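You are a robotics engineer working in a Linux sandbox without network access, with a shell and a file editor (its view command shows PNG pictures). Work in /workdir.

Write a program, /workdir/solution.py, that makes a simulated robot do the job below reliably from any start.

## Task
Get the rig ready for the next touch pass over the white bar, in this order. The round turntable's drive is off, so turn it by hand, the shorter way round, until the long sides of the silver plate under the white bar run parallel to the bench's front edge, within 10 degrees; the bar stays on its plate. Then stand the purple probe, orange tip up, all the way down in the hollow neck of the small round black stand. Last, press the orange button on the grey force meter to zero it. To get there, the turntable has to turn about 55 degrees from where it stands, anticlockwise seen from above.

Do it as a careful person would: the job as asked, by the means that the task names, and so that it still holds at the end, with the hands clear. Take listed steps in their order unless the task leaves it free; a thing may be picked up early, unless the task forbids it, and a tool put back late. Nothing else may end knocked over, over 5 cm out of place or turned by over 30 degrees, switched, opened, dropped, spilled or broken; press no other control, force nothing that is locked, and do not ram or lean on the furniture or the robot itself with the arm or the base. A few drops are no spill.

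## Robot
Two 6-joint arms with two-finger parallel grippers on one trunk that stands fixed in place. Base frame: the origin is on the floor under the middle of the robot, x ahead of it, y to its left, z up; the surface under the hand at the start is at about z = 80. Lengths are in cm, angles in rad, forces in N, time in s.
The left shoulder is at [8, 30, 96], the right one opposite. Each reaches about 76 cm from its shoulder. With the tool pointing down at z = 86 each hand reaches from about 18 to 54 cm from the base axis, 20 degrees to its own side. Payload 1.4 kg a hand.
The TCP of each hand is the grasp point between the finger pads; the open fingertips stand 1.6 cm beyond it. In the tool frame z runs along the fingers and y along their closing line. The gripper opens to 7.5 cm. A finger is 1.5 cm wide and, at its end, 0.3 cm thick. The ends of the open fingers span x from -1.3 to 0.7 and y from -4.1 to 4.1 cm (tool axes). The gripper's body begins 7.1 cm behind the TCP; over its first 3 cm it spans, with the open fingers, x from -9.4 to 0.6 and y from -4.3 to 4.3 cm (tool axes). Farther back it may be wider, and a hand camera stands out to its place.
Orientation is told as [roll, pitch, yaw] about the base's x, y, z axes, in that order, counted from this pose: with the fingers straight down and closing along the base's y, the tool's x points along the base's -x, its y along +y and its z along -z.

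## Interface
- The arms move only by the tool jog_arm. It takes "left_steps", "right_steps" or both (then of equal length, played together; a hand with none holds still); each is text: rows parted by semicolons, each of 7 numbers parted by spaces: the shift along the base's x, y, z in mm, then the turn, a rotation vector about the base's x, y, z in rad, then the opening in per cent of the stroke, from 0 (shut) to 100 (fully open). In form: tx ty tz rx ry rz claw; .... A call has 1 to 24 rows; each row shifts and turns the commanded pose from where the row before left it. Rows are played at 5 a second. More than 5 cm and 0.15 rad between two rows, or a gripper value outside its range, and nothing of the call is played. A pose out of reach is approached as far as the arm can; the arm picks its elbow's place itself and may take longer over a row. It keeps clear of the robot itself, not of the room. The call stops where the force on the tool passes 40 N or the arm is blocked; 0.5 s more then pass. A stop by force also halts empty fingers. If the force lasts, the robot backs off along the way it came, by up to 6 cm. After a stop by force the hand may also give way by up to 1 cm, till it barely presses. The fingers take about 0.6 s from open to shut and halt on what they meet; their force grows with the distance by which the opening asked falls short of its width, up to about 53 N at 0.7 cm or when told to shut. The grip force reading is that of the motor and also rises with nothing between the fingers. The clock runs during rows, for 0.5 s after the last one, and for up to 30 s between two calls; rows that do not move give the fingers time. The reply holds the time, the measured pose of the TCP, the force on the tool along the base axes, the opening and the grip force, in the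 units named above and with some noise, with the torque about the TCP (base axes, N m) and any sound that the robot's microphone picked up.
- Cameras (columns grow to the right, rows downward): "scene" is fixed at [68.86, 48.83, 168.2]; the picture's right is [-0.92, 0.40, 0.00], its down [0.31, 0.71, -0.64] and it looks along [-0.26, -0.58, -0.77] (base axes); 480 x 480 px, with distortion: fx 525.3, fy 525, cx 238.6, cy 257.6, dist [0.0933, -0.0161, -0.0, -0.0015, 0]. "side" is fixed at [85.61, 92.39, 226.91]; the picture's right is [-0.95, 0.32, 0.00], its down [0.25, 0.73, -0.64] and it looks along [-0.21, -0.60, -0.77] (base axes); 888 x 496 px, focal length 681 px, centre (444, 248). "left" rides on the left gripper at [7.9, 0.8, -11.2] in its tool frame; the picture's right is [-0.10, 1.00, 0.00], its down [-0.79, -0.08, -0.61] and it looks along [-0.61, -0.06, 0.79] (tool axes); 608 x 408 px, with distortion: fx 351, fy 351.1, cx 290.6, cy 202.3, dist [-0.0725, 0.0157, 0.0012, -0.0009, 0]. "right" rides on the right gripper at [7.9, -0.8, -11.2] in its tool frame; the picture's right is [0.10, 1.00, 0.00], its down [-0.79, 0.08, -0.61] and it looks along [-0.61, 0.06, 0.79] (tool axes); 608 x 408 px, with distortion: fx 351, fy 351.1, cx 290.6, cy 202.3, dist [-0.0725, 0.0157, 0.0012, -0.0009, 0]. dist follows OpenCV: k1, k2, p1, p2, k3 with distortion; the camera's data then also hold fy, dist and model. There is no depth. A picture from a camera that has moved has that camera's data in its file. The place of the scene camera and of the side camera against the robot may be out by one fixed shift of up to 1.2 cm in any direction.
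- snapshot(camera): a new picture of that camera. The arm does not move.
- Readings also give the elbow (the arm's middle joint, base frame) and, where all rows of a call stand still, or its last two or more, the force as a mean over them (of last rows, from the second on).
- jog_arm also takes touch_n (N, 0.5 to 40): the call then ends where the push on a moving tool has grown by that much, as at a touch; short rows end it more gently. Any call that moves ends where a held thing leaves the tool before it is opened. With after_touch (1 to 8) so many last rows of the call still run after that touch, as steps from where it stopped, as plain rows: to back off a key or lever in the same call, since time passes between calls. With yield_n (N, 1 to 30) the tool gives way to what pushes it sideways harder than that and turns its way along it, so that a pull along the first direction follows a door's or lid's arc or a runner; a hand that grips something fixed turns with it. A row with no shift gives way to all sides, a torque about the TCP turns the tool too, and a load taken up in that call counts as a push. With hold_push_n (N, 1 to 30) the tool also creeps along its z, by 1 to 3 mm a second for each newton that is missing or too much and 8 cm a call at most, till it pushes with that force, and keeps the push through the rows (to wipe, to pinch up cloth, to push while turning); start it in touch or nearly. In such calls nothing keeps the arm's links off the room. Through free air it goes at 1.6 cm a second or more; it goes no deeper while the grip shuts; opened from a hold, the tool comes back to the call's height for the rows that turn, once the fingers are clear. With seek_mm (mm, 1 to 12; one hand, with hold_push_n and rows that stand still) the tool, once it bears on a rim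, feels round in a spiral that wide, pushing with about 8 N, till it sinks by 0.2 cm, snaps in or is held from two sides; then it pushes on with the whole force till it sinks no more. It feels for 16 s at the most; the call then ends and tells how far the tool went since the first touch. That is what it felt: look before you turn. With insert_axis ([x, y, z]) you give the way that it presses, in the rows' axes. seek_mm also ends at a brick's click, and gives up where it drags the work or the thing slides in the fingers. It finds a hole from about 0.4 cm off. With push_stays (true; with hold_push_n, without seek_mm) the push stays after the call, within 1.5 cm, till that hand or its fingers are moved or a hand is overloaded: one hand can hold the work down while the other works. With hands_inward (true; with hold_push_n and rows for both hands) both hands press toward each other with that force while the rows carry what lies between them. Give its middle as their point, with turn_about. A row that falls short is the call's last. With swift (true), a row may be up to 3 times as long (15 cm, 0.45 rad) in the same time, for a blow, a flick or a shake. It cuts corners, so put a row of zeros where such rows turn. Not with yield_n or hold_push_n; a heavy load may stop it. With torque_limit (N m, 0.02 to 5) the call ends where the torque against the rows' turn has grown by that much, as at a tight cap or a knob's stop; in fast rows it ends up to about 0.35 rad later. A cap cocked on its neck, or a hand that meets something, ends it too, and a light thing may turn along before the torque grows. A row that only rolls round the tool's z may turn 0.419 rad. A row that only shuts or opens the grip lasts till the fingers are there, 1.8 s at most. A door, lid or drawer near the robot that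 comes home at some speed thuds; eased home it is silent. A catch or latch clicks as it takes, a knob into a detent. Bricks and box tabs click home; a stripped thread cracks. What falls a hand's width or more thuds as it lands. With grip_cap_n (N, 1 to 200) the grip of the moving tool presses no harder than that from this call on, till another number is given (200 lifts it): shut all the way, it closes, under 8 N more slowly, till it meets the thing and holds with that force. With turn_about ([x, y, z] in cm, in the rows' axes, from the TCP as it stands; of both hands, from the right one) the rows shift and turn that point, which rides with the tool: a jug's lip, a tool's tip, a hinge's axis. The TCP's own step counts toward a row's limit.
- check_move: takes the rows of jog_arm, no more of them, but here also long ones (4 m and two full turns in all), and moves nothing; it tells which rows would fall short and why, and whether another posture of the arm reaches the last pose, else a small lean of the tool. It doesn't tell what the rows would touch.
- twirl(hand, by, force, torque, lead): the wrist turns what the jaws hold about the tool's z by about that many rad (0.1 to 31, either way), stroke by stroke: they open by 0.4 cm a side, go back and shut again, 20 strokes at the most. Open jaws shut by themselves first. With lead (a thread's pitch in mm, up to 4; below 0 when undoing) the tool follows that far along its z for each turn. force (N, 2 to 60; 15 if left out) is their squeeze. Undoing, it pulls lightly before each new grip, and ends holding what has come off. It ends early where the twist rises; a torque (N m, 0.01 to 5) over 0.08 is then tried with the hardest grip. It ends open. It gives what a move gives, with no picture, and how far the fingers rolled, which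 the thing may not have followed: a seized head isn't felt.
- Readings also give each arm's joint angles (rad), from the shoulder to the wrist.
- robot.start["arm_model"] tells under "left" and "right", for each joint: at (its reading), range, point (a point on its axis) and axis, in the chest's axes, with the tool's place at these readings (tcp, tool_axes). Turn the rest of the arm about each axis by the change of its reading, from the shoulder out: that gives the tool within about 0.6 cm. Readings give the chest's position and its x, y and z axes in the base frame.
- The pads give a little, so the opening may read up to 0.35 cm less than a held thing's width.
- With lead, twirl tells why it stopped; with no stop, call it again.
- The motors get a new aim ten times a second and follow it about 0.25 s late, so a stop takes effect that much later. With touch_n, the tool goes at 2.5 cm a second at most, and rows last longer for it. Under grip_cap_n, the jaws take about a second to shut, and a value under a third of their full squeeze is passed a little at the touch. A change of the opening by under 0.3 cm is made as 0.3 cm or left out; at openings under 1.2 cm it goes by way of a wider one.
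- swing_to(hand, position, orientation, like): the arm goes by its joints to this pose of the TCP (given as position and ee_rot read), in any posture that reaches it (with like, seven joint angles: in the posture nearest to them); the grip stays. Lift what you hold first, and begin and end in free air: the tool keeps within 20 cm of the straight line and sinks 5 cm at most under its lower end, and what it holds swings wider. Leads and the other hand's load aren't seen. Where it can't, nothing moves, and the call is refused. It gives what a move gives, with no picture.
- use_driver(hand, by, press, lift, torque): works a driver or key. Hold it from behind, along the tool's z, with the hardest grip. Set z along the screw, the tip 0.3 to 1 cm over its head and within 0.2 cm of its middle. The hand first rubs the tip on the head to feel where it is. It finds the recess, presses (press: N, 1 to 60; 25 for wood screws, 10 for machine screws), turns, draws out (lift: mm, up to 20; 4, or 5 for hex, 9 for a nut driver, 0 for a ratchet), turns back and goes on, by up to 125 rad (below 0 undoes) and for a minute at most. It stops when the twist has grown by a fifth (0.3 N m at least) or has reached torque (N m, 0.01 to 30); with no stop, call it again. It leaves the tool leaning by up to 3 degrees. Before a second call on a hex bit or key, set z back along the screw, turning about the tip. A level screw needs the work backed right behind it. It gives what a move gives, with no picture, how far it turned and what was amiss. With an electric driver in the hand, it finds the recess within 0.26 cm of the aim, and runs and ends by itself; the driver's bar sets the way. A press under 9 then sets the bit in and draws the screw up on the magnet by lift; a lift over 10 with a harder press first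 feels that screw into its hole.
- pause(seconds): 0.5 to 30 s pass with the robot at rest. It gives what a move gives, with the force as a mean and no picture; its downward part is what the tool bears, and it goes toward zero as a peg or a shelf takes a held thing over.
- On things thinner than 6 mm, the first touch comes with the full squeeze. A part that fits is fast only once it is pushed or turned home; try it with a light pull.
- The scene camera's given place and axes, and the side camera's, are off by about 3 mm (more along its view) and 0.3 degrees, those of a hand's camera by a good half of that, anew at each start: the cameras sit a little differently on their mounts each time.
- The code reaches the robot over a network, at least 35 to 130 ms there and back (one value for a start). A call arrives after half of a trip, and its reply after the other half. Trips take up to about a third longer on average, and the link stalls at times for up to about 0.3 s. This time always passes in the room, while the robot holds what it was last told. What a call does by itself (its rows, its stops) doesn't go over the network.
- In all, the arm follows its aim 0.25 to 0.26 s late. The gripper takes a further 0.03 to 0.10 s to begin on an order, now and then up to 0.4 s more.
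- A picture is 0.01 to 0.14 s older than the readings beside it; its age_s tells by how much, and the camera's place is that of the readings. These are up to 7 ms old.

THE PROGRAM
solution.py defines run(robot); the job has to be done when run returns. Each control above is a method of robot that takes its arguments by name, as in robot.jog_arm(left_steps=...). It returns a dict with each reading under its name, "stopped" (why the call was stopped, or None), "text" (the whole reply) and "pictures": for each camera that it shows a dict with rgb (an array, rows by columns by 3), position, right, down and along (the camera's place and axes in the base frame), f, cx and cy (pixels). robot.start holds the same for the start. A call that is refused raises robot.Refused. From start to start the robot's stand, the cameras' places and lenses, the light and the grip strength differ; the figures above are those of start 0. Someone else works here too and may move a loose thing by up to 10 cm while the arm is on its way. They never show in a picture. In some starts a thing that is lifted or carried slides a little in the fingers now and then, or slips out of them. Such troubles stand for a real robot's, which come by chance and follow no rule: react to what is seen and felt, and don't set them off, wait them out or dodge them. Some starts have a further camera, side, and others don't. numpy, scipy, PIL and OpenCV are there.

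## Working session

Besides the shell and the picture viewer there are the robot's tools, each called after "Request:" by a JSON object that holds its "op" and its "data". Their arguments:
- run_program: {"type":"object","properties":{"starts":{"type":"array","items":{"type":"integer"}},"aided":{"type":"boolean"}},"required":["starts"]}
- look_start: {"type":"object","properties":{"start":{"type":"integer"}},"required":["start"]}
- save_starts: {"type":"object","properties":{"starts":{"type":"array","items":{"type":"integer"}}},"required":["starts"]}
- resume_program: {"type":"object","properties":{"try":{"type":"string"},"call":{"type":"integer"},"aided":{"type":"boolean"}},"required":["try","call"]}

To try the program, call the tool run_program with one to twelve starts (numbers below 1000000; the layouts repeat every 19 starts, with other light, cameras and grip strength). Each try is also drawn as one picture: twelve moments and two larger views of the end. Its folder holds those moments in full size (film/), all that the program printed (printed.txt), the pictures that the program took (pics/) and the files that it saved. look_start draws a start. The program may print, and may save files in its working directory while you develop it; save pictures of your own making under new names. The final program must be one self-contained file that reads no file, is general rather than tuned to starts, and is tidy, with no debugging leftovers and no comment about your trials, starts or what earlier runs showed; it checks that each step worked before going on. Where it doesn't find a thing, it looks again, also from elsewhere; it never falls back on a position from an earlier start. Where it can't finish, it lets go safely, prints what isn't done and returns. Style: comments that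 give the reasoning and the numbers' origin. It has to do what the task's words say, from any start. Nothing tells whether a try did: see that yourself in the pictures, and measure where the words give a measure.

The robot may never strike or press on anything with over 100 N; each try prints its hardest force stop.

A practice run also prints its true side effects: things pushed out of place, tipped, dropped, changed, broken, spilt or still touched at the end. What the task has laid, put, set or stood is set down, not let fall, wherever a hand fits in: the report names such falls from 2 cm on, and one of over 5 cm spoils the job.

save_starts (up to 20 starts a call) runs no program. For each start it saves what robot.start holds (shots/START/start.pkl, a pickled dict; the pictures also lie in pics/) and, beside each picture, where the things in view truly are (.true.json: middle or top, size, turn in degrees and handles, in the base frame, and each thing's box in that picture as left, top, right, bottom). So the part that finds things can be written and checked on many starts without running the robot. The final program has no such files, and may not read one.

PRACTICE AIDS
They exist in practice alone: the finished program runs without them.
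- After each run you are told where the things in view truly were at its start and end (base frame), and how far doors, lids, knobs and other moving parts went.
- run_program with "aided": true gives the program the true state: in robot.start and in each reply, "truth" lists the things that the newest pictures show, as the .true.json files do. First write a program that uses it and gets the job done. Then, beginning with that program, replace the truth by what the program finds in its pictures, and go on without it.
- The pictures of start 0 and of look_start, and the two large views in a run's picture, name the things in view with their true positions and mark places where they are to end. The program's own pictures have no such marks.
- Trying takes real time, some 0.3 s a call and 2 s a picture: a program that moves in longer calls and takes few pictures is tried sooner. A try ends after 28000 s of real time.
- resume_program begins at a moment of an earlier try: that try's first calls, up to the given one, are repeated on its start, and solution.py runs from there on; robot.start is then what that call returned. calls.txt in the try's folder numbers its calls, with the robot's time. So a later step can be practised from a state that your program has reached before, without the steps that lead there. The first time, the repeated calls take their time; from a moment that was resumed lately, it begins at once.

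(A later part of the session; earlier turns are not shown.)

View /workdir/v/scenes0.png

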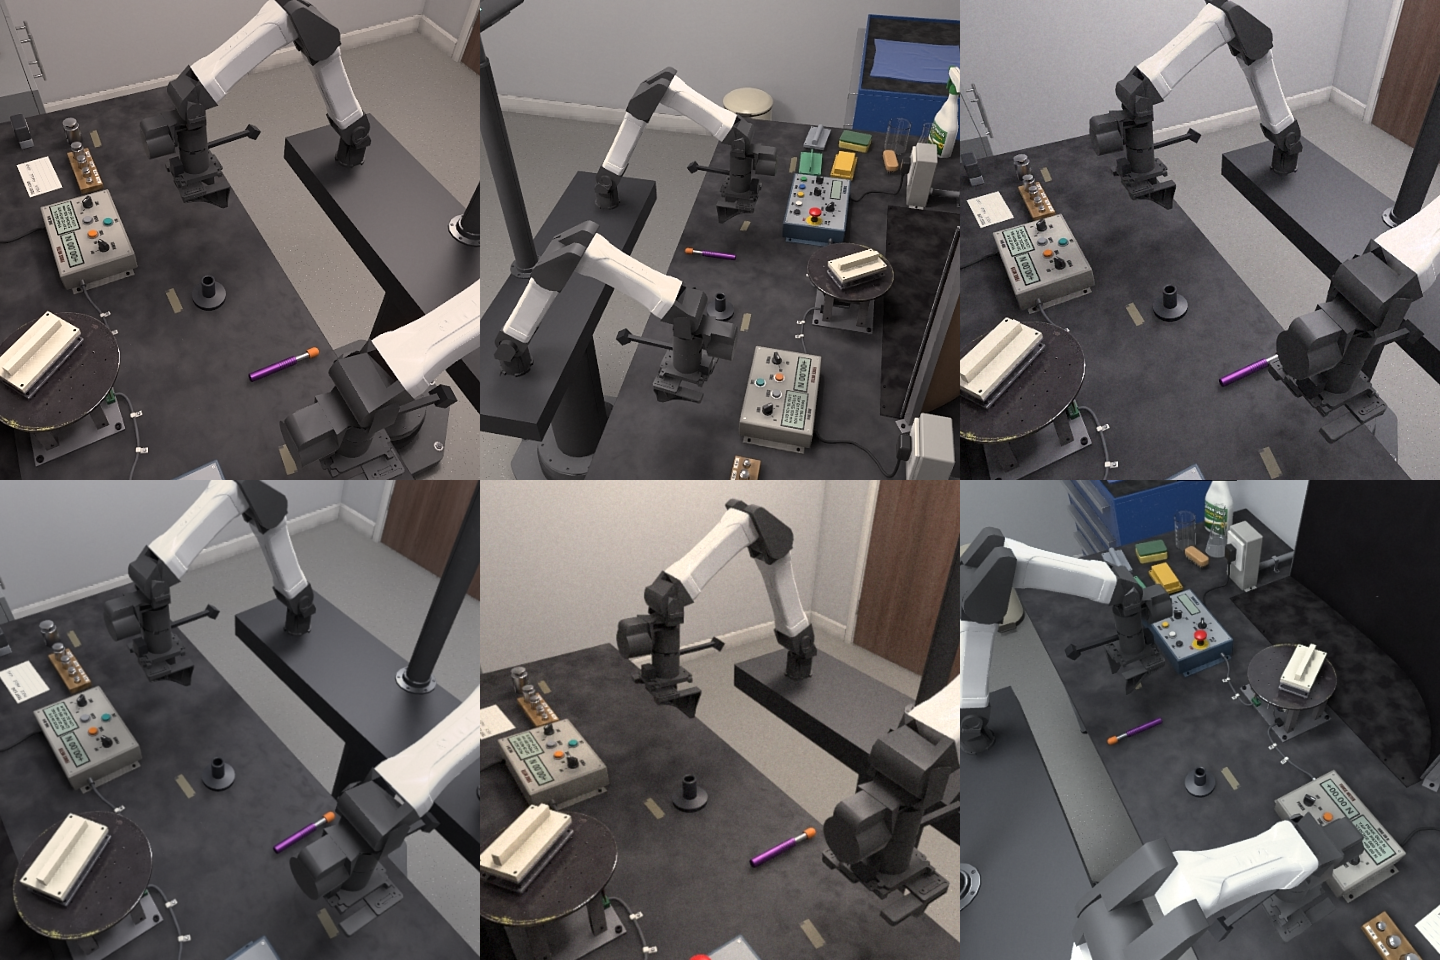

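View /workdir/v/scenes1.png

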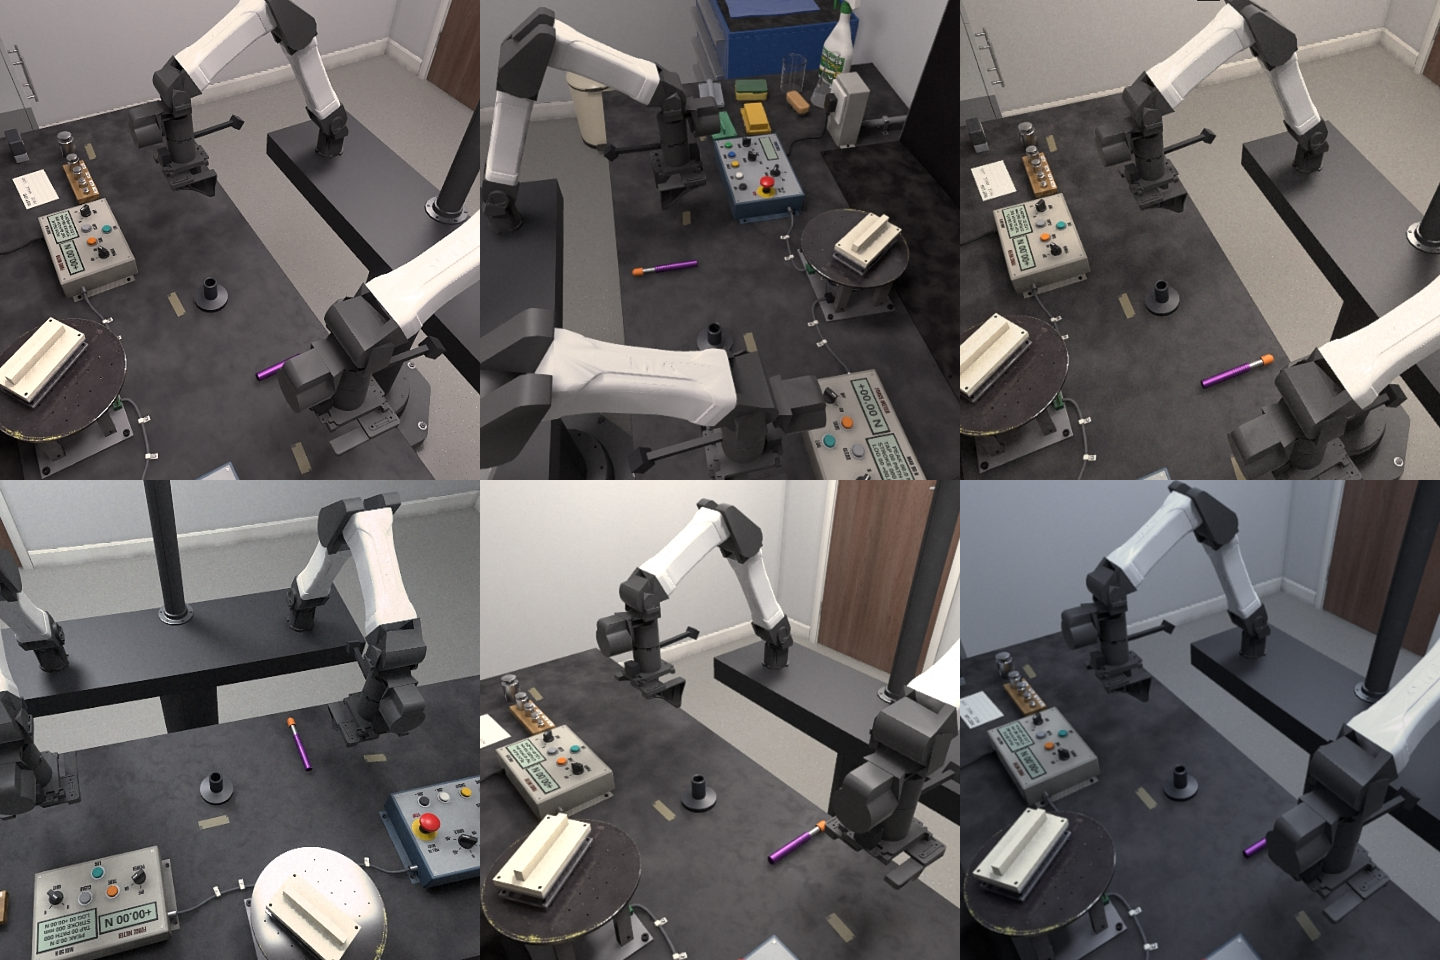

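View /workdir/v/scenes2.png

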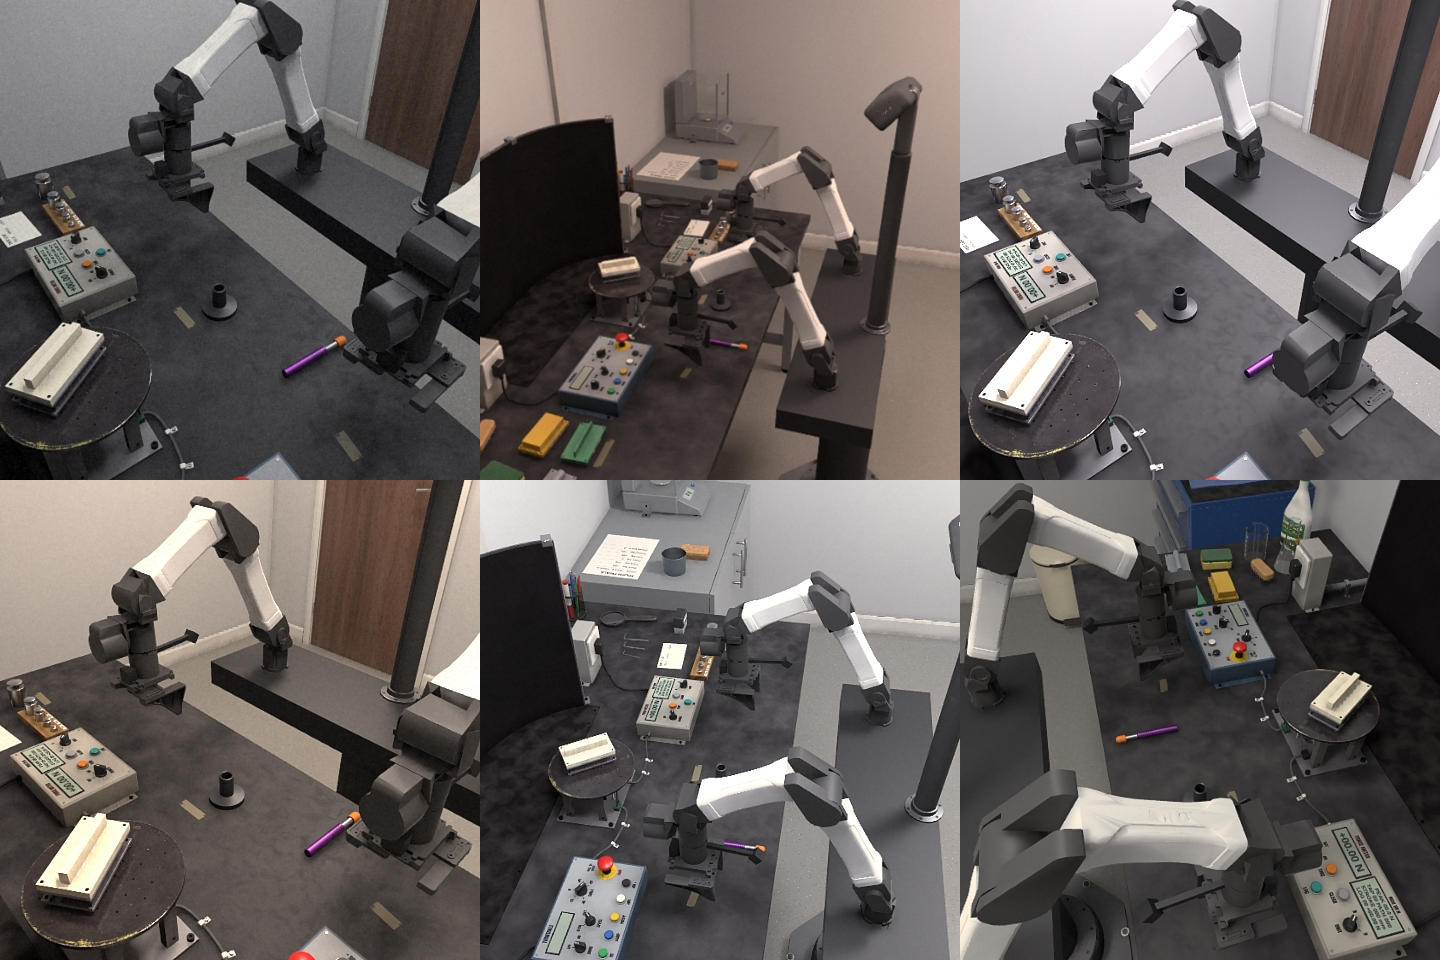

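```bash
cd /workdir; python3 -c "
from PIL import Image
im=Image.new('RGB',(1500,1000))
def c(i,cam,box,pos,size):
    im.paste(Image.open(f'shots/{i}/pics/000_{cam}.png').crop(box).resize(size,Image.LANCZOS),pos)
c(3,'scene',(0,310,170,480),(0,0),(500,500))
c(15,'scene',(10,310,190,480),(500,0),(500,500))
c(17,'scene',(300,170,440,310),(1000,0),(500,500))
c(15,'scene',(190,270,380,400),(0,500),(730,500))
c(9,'scene',(20,350,190,480),(730,500),(650,500))
im.save('v/z.png')
im=Image.new('RGB',(888*2,496*2))
for j,i in enumerate([1,5,9,13]):
    im.paste(Image.open(f'shots/{i}/pics/000_side.png'),(888*(j%2),496*(j//2)))
im.save('v/sides.png')
"; cat shots/0/pics/000_left.true.json
```

```text
{"time_s": 0.0, "things": [{"name": "turntable", "centre": [80.2, -0.3, 90.9], "handles": [[74.3, 8.2, 90.7]], "moves": "turns", "axis": [0.0, 0.0, 1.0], "pivot": [80.0, 0.0, 91.0], "now": 35.0, "shut_open": [0.0, 90.0]}, {"name": "touch probe", "centre": [43.6, 10.0, 80.8], "size": [1.6, 1.6, 12.8], "yaw": -90.0, "tilt": 90, "foot_top_z": [80.0, 81.6], "box": [-34, 131, 69, 273]}, {"name": "probe stand well", "top": [50.0, -10.0, 80.8], "size": [2.0, 2.0], "yaw": -90.0}, {"name": "tare button", "centre": [67.5, -31.3, 85.2], "handles": [[67.5, -31.3, 85.6]], "moves": "slides", "axis": [0.0, 0.0, -1.0], "now": -0.0, "shut_open": [0.0, 0.4]}, {"name": "rubber tip", "centre": [37.1, 10.0, 80.8], "size": [1.6, 1.6, 2.2], "yaw": -90.0, "tilt": 90, "foot_top_z": [80.0, 81.6], "box": [-34, 106, -18, 137]}, {"name": "probe stand", "centre": [50.0, -10.0, 82.7], "size": [6.8, 6.8, 5.5], "yaw": -90.0, "tilt": 0, "foot_top_z": [80.0, 85.5]}, {"name": "minus jog button", "centre": [64.2, 31.3, 85.6], "handles": [[64.2, 31.3, 86.0]], "moves": "slides", "axis": [0.0, 0.0, -1.0], "now": -0.0, "shut_open":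 [0.0, 0.4]}, {"name": "log button", "centre": [63.7, -33.5, 85.2], "handles": [[63.7, -33.5, 85.6]], "moves": "slides", "axis": [0.0, 0.0, -1.0], "now": -0.0, "shut_open": [0.0, 0.4]}, {"name": "plus jog button", "centre": [64.2, 27.3, 85.6], "handles": [[64.2, 27.3, 86.0]], "moves": "slides", "axis": [0.0, 0.0, -1.0], "now": -0.0, "shut_open": [0.0, 0.4]}, {"name": "sweep button", "centre": [64.2, 35.7, 85.6], "handles": [[64.2, 35.7, 86.0]], "moves": "slides", "axis": [0.0, 0.0, -1.0], "now": -0.0, "shut_open": [0.0, 0.4]}, {"name": "home button", "centre": [64.2, 39.7, 85.6], "handles": [[64.2, 39.7, 86.0]], "moves": "slides", "axis": [0.0, 0.0, -1.0], "now": -0.0, "shut_open": [0.0, 0.4]}, {"name": "meter switch", "centre": [66.3, -26.7, 85.7], "handles": [[66.3, -26.7, 86.2]], "moves": "turns", "axis": [0.0, 0.0, -1.0], "pivot": [66.3, -26.7, 84.8], "now": 60.0, "shut_open": [0.0, 60.0]}, {"name": "go button", "centre": [64.2, 43.7, 85.6], "handles": [[64.2, 43.7, 86.0]], "moves": "slides", "axis": [0.0, 0.0, -1.0], "now": -0.0, "shut_open": [0.0, 0.4]}, {"name": "clear button", "centre": [67.5, -35.7, 85.2], "handles": [[67.5, -35.7, 85.6]], "moves": "slides", "axis": [0.0, 0.0, -1.0], "now": -0.0, "shut_open": [0.0, 0.4]}, {"name": "unit dial", "centre": [66.3, -40.3, 85.7], "handles": [[66.3, -40.3, 86.2]], "moves": "turns", "axis": [0.0, 0.0, -1.0], "pivot": [66.3, -40.3, 84.8], "now": -40.0, "shut_open": [-40.0, 40.0]}, {"name": "stop knob", "centre": [69.3, 24.9, 87.9], "handles": [[69.3, 24.9, 88.3]], "moves": "slides", "axis": [0.0, 0.0, -1.0], "now": 0.0, "shut_open": [0.0, 0.8]}]}
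```

View /workdir/v/z.png

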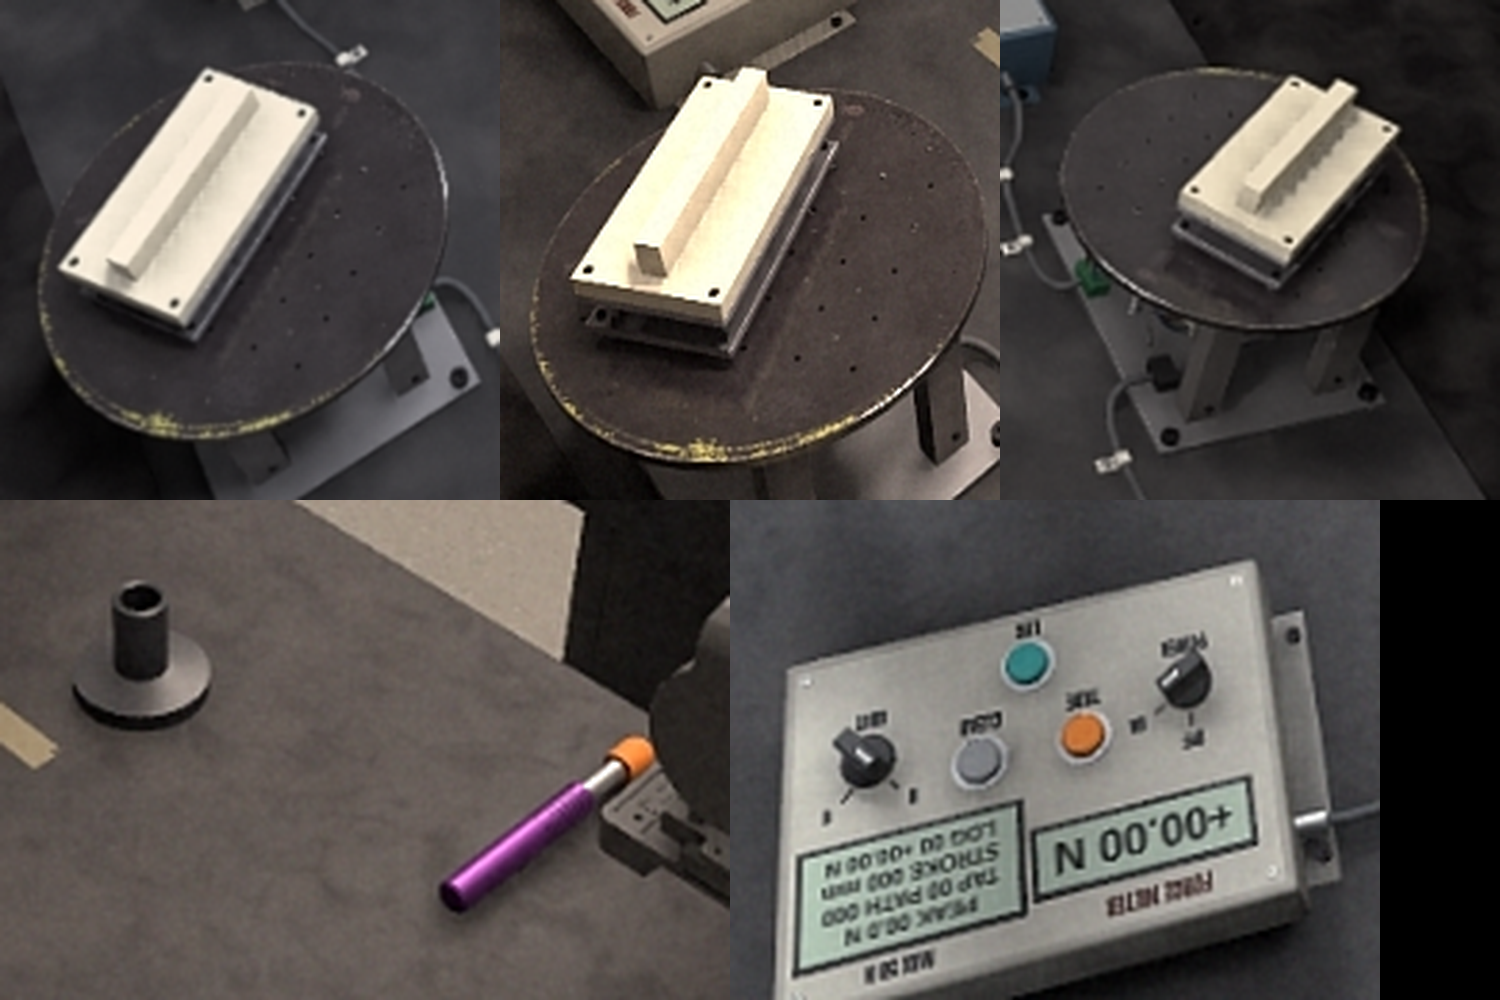

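View /workdir/v/sides.png

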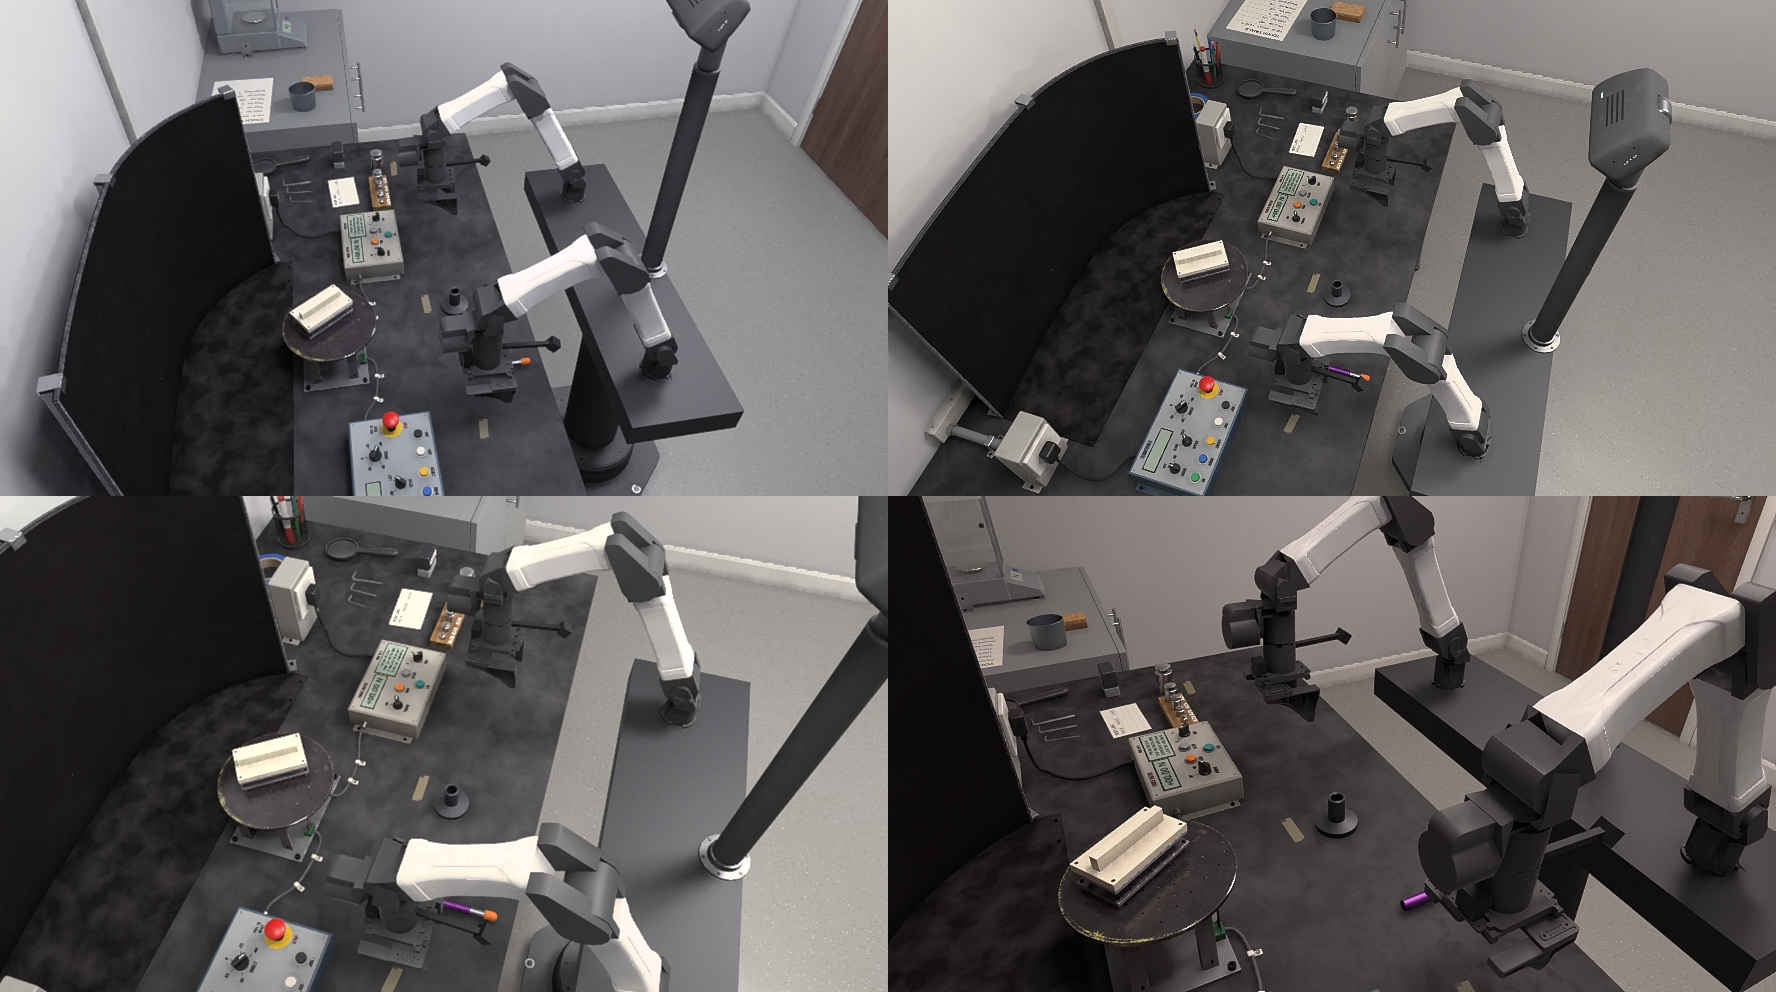

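```bash
cd /workdir
cat > solution.py <<'E'
import numpy as np, pickle, time, os
def run(robot):
    print(os.getcwd(), dir(robot))
    print([k for k in robot.start])
    print(robot.start.get('truth'))
    def show(tag,r):
        print(tag, r['t'], r['left_position'], r['left_ee_rot'], r['left_contact_force'], list(r.get('pictures',{})), r['stopped'])
    r=robot.jog_arm(left_steps="0 0 0 0 0 0 100"); show('still',r); print(r['text']); print([k for k in r])
    r=robot.jog_arm(left_steps="0 0 0 0 0 0 100"); show('still',r)
    r=robot.jog_arm(left_steps="0 0 40 0 0 0 100;0 0 40 0 0 0 100;0 0 20 0 0 0 100"); show('up10',r)
    r=robot.jog_arm(left_steps="0 0 0 0 0 0 100"); show('still',r)
    r=robot.jog_arm(left_steps="0 0 1 0 0 0 100"); show('up.1',r)
    r=robot.jog_arm(left_steps="0 0 1 0 0 0 100"); show('up.1',r)
    r=robot.jog_arm(left_steps="0 0 -2 0 0 0 100"); show('dn.2',r)
    r=robot.jog_arm(left_steps="0 0 -5 0 0 0 100"); show('dn.5',r)
    r=robot.jog_arm(left_steps="0 0 -5 0 0 0 100"); show('dn.5',r)
    r=robot.jog_arm(left_steps="0 5 0 0 0 0 100"); show('y.5',r)
    r=robot.jog_arm(left_steps="0 5 0 0 0 0 100"); show('y.5',r)
    r=robot.jog_arm(left_steps="0 -5 0 0 0 0 100"); show('-y.5',r)
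    r=robot.jog_arm(left_steps="0 -5 0 0 0 0 100"); show('-y.5',r)
    r=robot.jog_arm(left_steps="0 -5 0 0 0 0 100"); show('-y.5',r)
    r=robot.jog_arm(left_steps="0 0 40 0 0 -0.1 100;0 -40 20 0 0 -0.1 100;0 -40 20 0 0 -0.1 100;0 -40 20 0 0 -0.1 100"); show('mv',r)
    r=robot.pause(seconds=1); show('pause',r)
    r=robot.snapshot(camera='left'); show('snap',r); print(r['text']); print([k for k in r])
    r=robot.check_move(left_steps="300 0 0 0 0 0 100"); print(r)
    r=robot.check_move(left_steps="30 0 0 0 0 0 100"); print(r)
    r=robot.swing_to(hand='left',position=[45,20,105],orientation=[0,-0.3,-0.4]); show('swing',r); print(r['text'])
    r=robot.snapshot(camera='left'); show('snap',r)
    r=robot.snapshot(camera='scene'); show('snap',r)
    pickle.dump(r,open('last.pkl','wb'))
E
```

```text
(no output)
```

Request:
{"op": "run_program", "data": {"starts": [0], "aided": true}}

```text
start 0: the program crashed; ended at 13 s after 17 calls; force stops 0; side effects: none; picture: runs/002_start0/film.png
truly, at the start (base frame, cm): turntable middle [80.2, -0.3, 90.9], turned to 35.0 degrees (shut 0.0, open 90.0); touch probe middle [43.6, 10.0, 80.8], turned -90.0 degrees; probe stand well top [50.0, -10.0, 80.8], turned -90.0 degrees; tare button middle [67.5, -31.3, 85.2], slid to -0.0 (shut 0.0, open 0.4); rubber tip middle [37.1, 10.0, 80.8], turned -90.0 degrees; probe stand middle [50.0, -10.0, 82.7], turned -90.0 degrees; minus jog button middle [64.2, 31.3, 85.6], slid to -0.0 (shut 0.0, open 0.4); log button middle [63.7, -33.5, 85.2], slid to -0.0 (shut 0.0, open 0.4); plus jog button middle [64.2, 27.3, 85.6], slid to -0.0 (shut 0.0, open 0.4); sweep button middle [64.2, 35.7, 85.6], slid to -0.0 (shut 0.0, open 0.4); home button middle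 [64.2, 39.7, 85.6], slid to -0.0 (shut 0.0, open 0.4); meter switch middle [66.3, -26.7, 85.7], turned to 60.0 degrees (shut 0.0, open 60.0); go button middle [64.2, 43.7, 85.6], slid to -0.0 (shut 0.0, open 0.4); clear button middle [67.5, -35.7, 85.2], slid to -0.0 (shut 0.0, open 0.4); unit dial middle [66.3, -40.3, 85.7], turned to -40.0 degrees (shut -40.0, open 40.0); stop knob middle [69.3, 24.9, 87.9], slid to 0.0 (shut 0.0, open 0.8)
truly, at the end (base frame, cm): turntable middle [80.2, -0.3, 90.9], turned to 35.0 degrees (shut 0.0, open 90.0); touch probe middle [43.6, 10.0, 80.8], turned -90.0 degrees; probe stand well top [50.0, -10.0, 80.8], turned -90.0 degrees; tare button middle [67.5, -31.3, 85.2], slid to -0.0 (shut 0.0, open 0.4); probe stand middle [50.0, -10.0, 82.7], turned -90.0 degrees; log button middle [63.7, -33.5, 85.2], slid to -0.0 (shut 0.0, open 0.4); meter switch middle [66.3, -26.7, 85.7], turned to 60.0 degrees (shut 0.0, open 60.0); minus jog button middle [64.2, 31.3, 85.6], slid to -0.0 (shut 0.0, open 0.4); plus jog button middle [64.2, 27.3, 85.6], slid to -0.0 (shut 0.0, open 0.4); clear button middle [67.5, -35.7, 85.2], slid to -0.0 (shut 0.0, open 0.4); rubber tip middle [37.1, 10.0, 80.8], turned -90.0 degrees; unit dial middle [66.3, -40.3, 85.7], turned to -40.0 degrees (shut -40.0, open 40.0); sweep button middle [64.2, 35.7, 85.6], slid to -0.0 (shut 0.0, open 0.4); home button middle [64.2, 39.7, 85.6], slid to -0.0 (shut 0.0, open 0.4); go button middle [64.2, 43.7, 85.6], slid to -0.0 (shut 0.0, open 0.4); stop knob middle [69.3, 24.9, 87.9], slid to 0.0 (shut 0.0, open 0.8)
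truly, parts that move: turntable turns from 0 (shut) to 90 (open) degrees: 35 at the start, 35 to 35 on the way, 35 at the end; tare button slides from 0 (shut) to 4 (open) mm: -0 at the start, -0 to -0 on the way, -0 at the end; minus jog button slides from 0 (shut) to 4 (open) mm: -0 at the start, -0 to -0 on the way, -0 at the end; log button slides from 0 (shut) to 4 (open) mm: -0 at the start, -0 to -0 on the way, -0 at the end; plus jog button slides from 0 (shut) to 4 (open) mm: -0 at the start, -0 to -0 on the way, -0 at the end; sweep button slides from 0 (shut) to 4 (open) mm: -0 at the start, -0 to -0 on the way, -0 at the end; home button slides from 0 (shut) to 4 (open) mm: -0 at the start, -0 to -0 on the way, -0 at the end; meter switch turns from 0 (shut) to 60 (open) degrees: 60 at the start, 60 to 60 on the way, 60 at the end
1.627, 1.044, 1.562, -0.005]
right_elbow: [19.9, -29.9, 119.59]
left joints allow a turn about the tool's z of: [2.094, -2.094]
chest position: [0.01, -0.01, 96.01]
chest axes: [[1.0, 0.0, 0.0], [0.0, 1.0, 0.0], [0.0, 0.0, 1.0]]
['stopped', 'text', 't', 'left_position', 'left_ee_rot', 'left_contact_force', 'left_mean force', 'left_wrist_torque', 'left_width', 'left_finger_force', 'left_joint angles', 'left_elbow', 'right_position', 'right_ee_rot', 'right_contact_force', 'right_mean force', 'right_wrist_torque', 'right_width', 'right_finger_force', 'right_joint angles', 'right_elbow', "left joints allow a turn about the tool's z of", 'chest position', 'chest axes', 'truth', 'pictures']
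still 1.6 [39.97, 30.34, 88.53] [0.007, -0.011, 0.002] [-0.1, 0.3, -0.3] [] None
up10 2.8 [39.92, 30.27, 98.08] [0.007, 0.0, 0.0] [-5.8, 0.2, -4.6] [] None
still 3.5 [39.96, 30.3, 98.16] [0.007, -0.004, 0.001] [-2.2, 0.2, -1.2] [] None
up.1 4.3 [39.92, 30.33, 98.28] [0.007, -0.002, 0.001] [-1.9, 0.4, -2.8] [] None
up.1 5.0 [39.99, 30.32, 98.48] [0.007, -0.005, 0.001] [-2.3, -0.1, -1.7] [] None
dn.2 5.7 [40.04, 30.34, 98.48] [0.007, -0.007, 0.002] [1.9, 0.1, 0.6] [] None
dn.5 6.5 [39.96, 30.34, 97.95] [0.007, -0.004, 0.002] [3.0, 0.1, 1.3] [] None
dn.5 7.2 [39.98, 30.34, 97.33] [0.007, -0.002, 0.002] [5.2, 0.8, 2.6] [] None
y.5 7.9 [39.96, 30.7, 97.34] [0.007, 0.0, 0.002] [2.5, -0.1, -0.1] [] None
y.5 8.7 [39.93, 31.22, 97.35] [0.009, 0.0, 0.002] [3.6, -0.3, 1.3] [] None
-y.5 9.4 [39.95, 31.0, 97.35] [0.007, 0.0, 0.0] [1.6, -0.4, 0.7] [] None
-y.5 10.2 [39.95, 30.47, 97.34] [0.007, 0.0, -0.002] [2.4, 0.8, 0.8] [] None
-y.5 10.9 [39.93, 29.94, 97.34] [0.007, -0.002, 0.0] [3.9, 0.0, 1.8] [] None
mv 11.6 [40.41, 29.91, 101.11] [0.01, -0.042, -0.079] [0.3, 0.6, -0.9] [] None
pause 13.2 [40.43, 29.88, 101.1] [0.01, -0.042, -0.079] [-3.0, 0.1, -1.9] [] None
Traceback (most recent call last):
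  File "solution.py", line 24, in run
    r=robot.snapshot(camera='left'); show('snap',r); print(r['text']); print([k for k in r])
                                     ~~~~^^^^^^^^^^
  File "solution.py", line 7, in show
    print(tag, r['t'], r['left_position'], r['left_ee_rot'], r['left_contact_force'], list(r.get('pictures',{})), r['stopped'])
               ~^^^^^
KeyError: 't'
```

```bash
cd /workdir; ls -R runs | head -40; cat runs/002_start0/calls.txt; cut -c1-400 runs/002_start0/printed.txt | head -40
```

```text
runs:
002_start0

runs/002_start0:
calls.txt
film
film.png
pics
printed.txt
solution.py

runs/002_start0/film:
00_0s.png
01_0s.png
02_6s.png
03_6s.png
04_6s.png
05_6s.png
06_11s.png
07_11s.png
08_11s.png
09_11s.png
10_13s.png
11_13s.png

runs/002_start0/pics:
000_left.json
000_left.png
000_right.json
000_right.png
000_scene.json
000_scene.png
000_side.json
000_side.png
019_left.json
019_left.png
1 0.8 s jog_arm
2 1.6 s jog_arm
3 2.8 s jog_arm
4 3.5 s jog_arm
5 4.3 s jog_arm
6 5.0 s jog_arm
7 5.7 s jog_arm
8 6.5 s jog_arm
9 7.2 s jog_arm
10 7.9 s jog_arm
11 8.7 s jog_arm
12 9.4 s jog_arm
13 10.2 s jog_arm
14 10.9 s jog_arm
15 11.6 s jog_arm
16 13.2 s pause
17 13.2 s snapshot
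/workdir/runs/002_start0 ['Refused', '__class__', '__delattr__', '__dict__', '__dir__', '__doc__', '__eq__', '__firstlineno__', '__format__', '__ge__', '__getattr__', '__getattribute__', '__getstate__', '__gt__', '__hash__', '__init__', '__init_subclass__', '__le__', '__lt__', '__module__', '__ne__', '__new__', '__reduce__', '__reduce_ex__', '__repr__', '__setattr__', '__sizeof__', '__static_attri
['stopped', 'text', 't', 'left_position', 'left_ee_rot', 'left_contact_force', 'left_wrist_torque', 'left_width', 'left_finger_force', 'left_joint angles', 'left_elbow', 'right_position', 'right_ee_rot', 'right_contact_force', 'right_wrist_torque', 'right_width', 'right_finger_force', 'right_joint angles', 'right_elbow', 'chest position', 'chest axes', 'truth', 'pictures', 'arm_model']
[{'name': 'turntable', 'centre': [80.2, -0.3, 90.9], 'handles': [[74.3, 8.2, 90.7]], 'moves': 'turns', 'axis': [0.0, 0.0, 1.0], 'pivot': [80.0, 0.0, 91.0], 'now': 35.0, 'shut_open': [0.0, 90.0]}, {'name': 'touch probe', 'centre': [43.6, 10.0, 80.8], 'size': [1.6, 1.6, 12.8], 'yaw': -90.0, 'tilt': 90, 'foot_top_z': [80.0, 81.6]}, {'name': 'probe stand well', 'top': [50.0, -10.0, 80.8], 'size': [2.0
still 0.8 [39.97, 30.34, 88.53] [0.007, -0.011, 0.002] [0.1, 0.5, 0.1] [] None
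t: 0.8
left_position: [39.97, 30.34, 88.53]
left_ee_rot: [0.007, -0.011, 0.002]
left_contact_force: [0.1, 0.5, 0.1]
left_mean force: [0.06, 0.32, 0.1]
left_wrist_torque: [-0.01, 0.0, 0.02]
left_width: 7.5
left_finger_force: 0.2
left_joint angles: [-0.005, 0.466, 0.0, 1.627, 1.038, 1.578, -0.005]
left_elbow: [19.91, 30.11, 119.59]
right_position: [39.77, -29.73, 88.44]
right_ee_rot: [0.008, -0.003, 0.01]
right_contact_force: [0.1, -0.3, -0.6]
right_mean force: [0.04, -0.02, -0.1]
right_wrist_torque: [0.01, 0.01, 0.02]
right_width: 7.5
right_finger_force: 0.1
right_joint angles: [0.005, 0.468, 0.0, 1.627, 1.044, 1.562, -0.005]
right_elbow: [19.9, -29.9, 119.59]
left joints allow a turn about the tool's z of: [2.094, -2.094]
chest position: [0.01, -0.01, 96.01]
chest axes: [[1.0, 0.0, 0.0], [0.0, 1.0, 0.0], [0.0, 0.0, 1.0]]
['stopped', 'text', 't', 'left_position', 'left_ee_rot', 'left_contact_force', 'left_mean force', 'left_wrist_torque', 'left_width', 'left_finger_force', 'left_joint angles', 'left_elbow', 'right_position', 'right_ee_rot', 'right_contact_force', 'right_mean force', 'right_wrist_torque', 'right_width', 'right_finger_force', 'right_joint angles', 'right_elbow', "left joints allow a turn about the to
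still 1.6 [39.97, 30.34, 88.53] [0.007, -0.011, 0.002] [-0.1, 0.3, -0.3] [] None
up10 2.8 [39.92, 30.27, 98.08] [0.007, 0.0, 0.0] [-5.8, 0.2, -4.6] [] None
still 3.5 [39.96, 30.3, 98.16] [0.007, -0.004, 0.001] [-2.2, 0.2, -1.2] [] None
up.1 4.3 [39.92, 30.33, 98.28] [0.007, -0.002, 0.001] [-1.9, 0.4, -2.8] [] None
up.1 5.0 [39.99, 30.32, 98.48] [0.007, -0.005, 0.001] [-2.3, -0.1, -1.7] [] None
dn.2 5.7 [40.04, 30.34, 98.48] [0.007, -0.007, 0.002] [1.9, 0.1, 0.6] [] None
dn.5 6.5 [39.96, 30.34, 97.95] [0.007, -0.004, 0.002] [3.0, 0.1, 1.3] [] None
dn.5 7.2 [39.98, 30.34, 97.33] [0.007, -0.002, 0.002] [5.2, 0.8, 2.6] [] None
y.5 7.9 [39.96, 30.7, 97.34] [0.007, 0.0, 0.002] [2.5, -0.1, -0.1] [] None
y.5 8.7 [39.93, 31.22, 97.35] [0.009, 0.0, 0.002] [3.6, -0.3, 1.3] [] None
-y.5 9.4 [39.95, 31.0, 97.35] [0.007, 0.0, 0.0] [1.6, -0.4, 0.7] [] None
-y.5 10.2 [39.95, 30.47, 97.34] [0.007, 0.0, -0.002] [2.4, 0.8, 0.8] [] None
-y.5 10.9 [39.93, 29.94, 97.34] [0.007, -0.002, 0.0] [3.9, 0.0, 1.8] [] None
```

```bash
cd /workdir; cat > kin0.py <<'E'
import pickle,numpy as np
from scipy.spatial.transform import Rotation as Rot
np.set_printoptions(precision=3,suppress=True)
for st in (0,5):
  s=pickle.load(open(f'shots/{st}/start.pkl','rb'))
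  for h in('left','right'):
    m=s['arm_model'][h]
    R=np.eye(3);t=np.zeros(3)
    print(h)
    for i in (0,1,3,4,5,6):
        a=np.array(m['axis'][i]);a/=np.linalg.norm(a);p=np.array(m['point'][i])
        print(i,R@p+t,R@a)
        Ri=Rot.from_rotvec(-a*m['at'][i]).as_matrix()
        t=R@(p-Ri@p)+t;R=R@Ri
    print('tcp',R@np.array(m['tcp'])+t); print((R@np.array(m['tool_axes']).T).T)
E
python3 kin0.py
```

```text
left
0 [ 6.   30.   -4.09] [ 0.  0. -1.]
1 [ 8. 30.  0.] [-0.  1.  0.]
3 [ 8.001 29.999 26.399] [-0.  1. -0.]
4 [ 2.003 29.996 50.904] [-0.  1.  0.]
5 [-1.945 30.005 58.298] [-1. -0.  0.]
6 [ 2.004 26.468 58.292] [-0.  1. -0.]
tcp [ 6.409 13.376 58.29 ]
[[ 1.  0. -0.]
 [ 0.  0.  1.]
 [ 0. -1.  0.]]
right
0 [  6.   -30.    -4.09] [0. 0. 1.]
1 [  8.    -29.999   0.   ] [0. 1. 0.]
3 [  7.999 -30.     26.399] [ 0.  1. -0.]
4 [  2.    -29.994  50.9  ] [ 0.  1. -0.]
5 [ -1.952 -30.001  58.299] [ 1. -0.  0.]
6 [  1.997 -26.471  58.3  ] [ 0.  1. -0.]
tcp [  6.4   -13.372  58.298]
[[ 1. -0.  0.]
 [ 0. -0. -1.]
 [ 0.  1. -0.]]
left
0 [ 6.   30.   -4.09] [ 0.  0. -1.]
1 [ 8. 30.  0.] [-0.  1.  0.]
3 [ 8.001 30.002 26.404] [-0.  1.  0.]
4 [ 2.    30.003 50.899] [-0.  1. -0.]
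5 [-1.953 30.004 58.304] [-1. -0. -0.]
6 [ 2.001 26.479 58.306] [ 0.  1. -0.]
tcp [ 6.4   13.375 58.298]
[[ 1. -0.  0.]
 [-0.  0.  1.]
 [-0. -1.  0.]]
right
0 [  6.   -30.    -4.09] [0. 0. 1.]
1 [  8. -30.   0.] [0. 1. 0.]
3 [  7.999 -29.999  26.399] [ 0.  1. -0.]
4 [  1.996 -29.995  50.895] [ 0.  1. -0.]
5 [ -1.962 -29.995  58.301] [ 1. -0.  0.]
6 [  1.994 -26.472  58.302] [0. 1. 0.]
tcp [  6.397 -13.37   58.306]
[[ 1. -0.  0.]
 [ 0.  0. -1.]
 [ 0.  1.  0.]]
```

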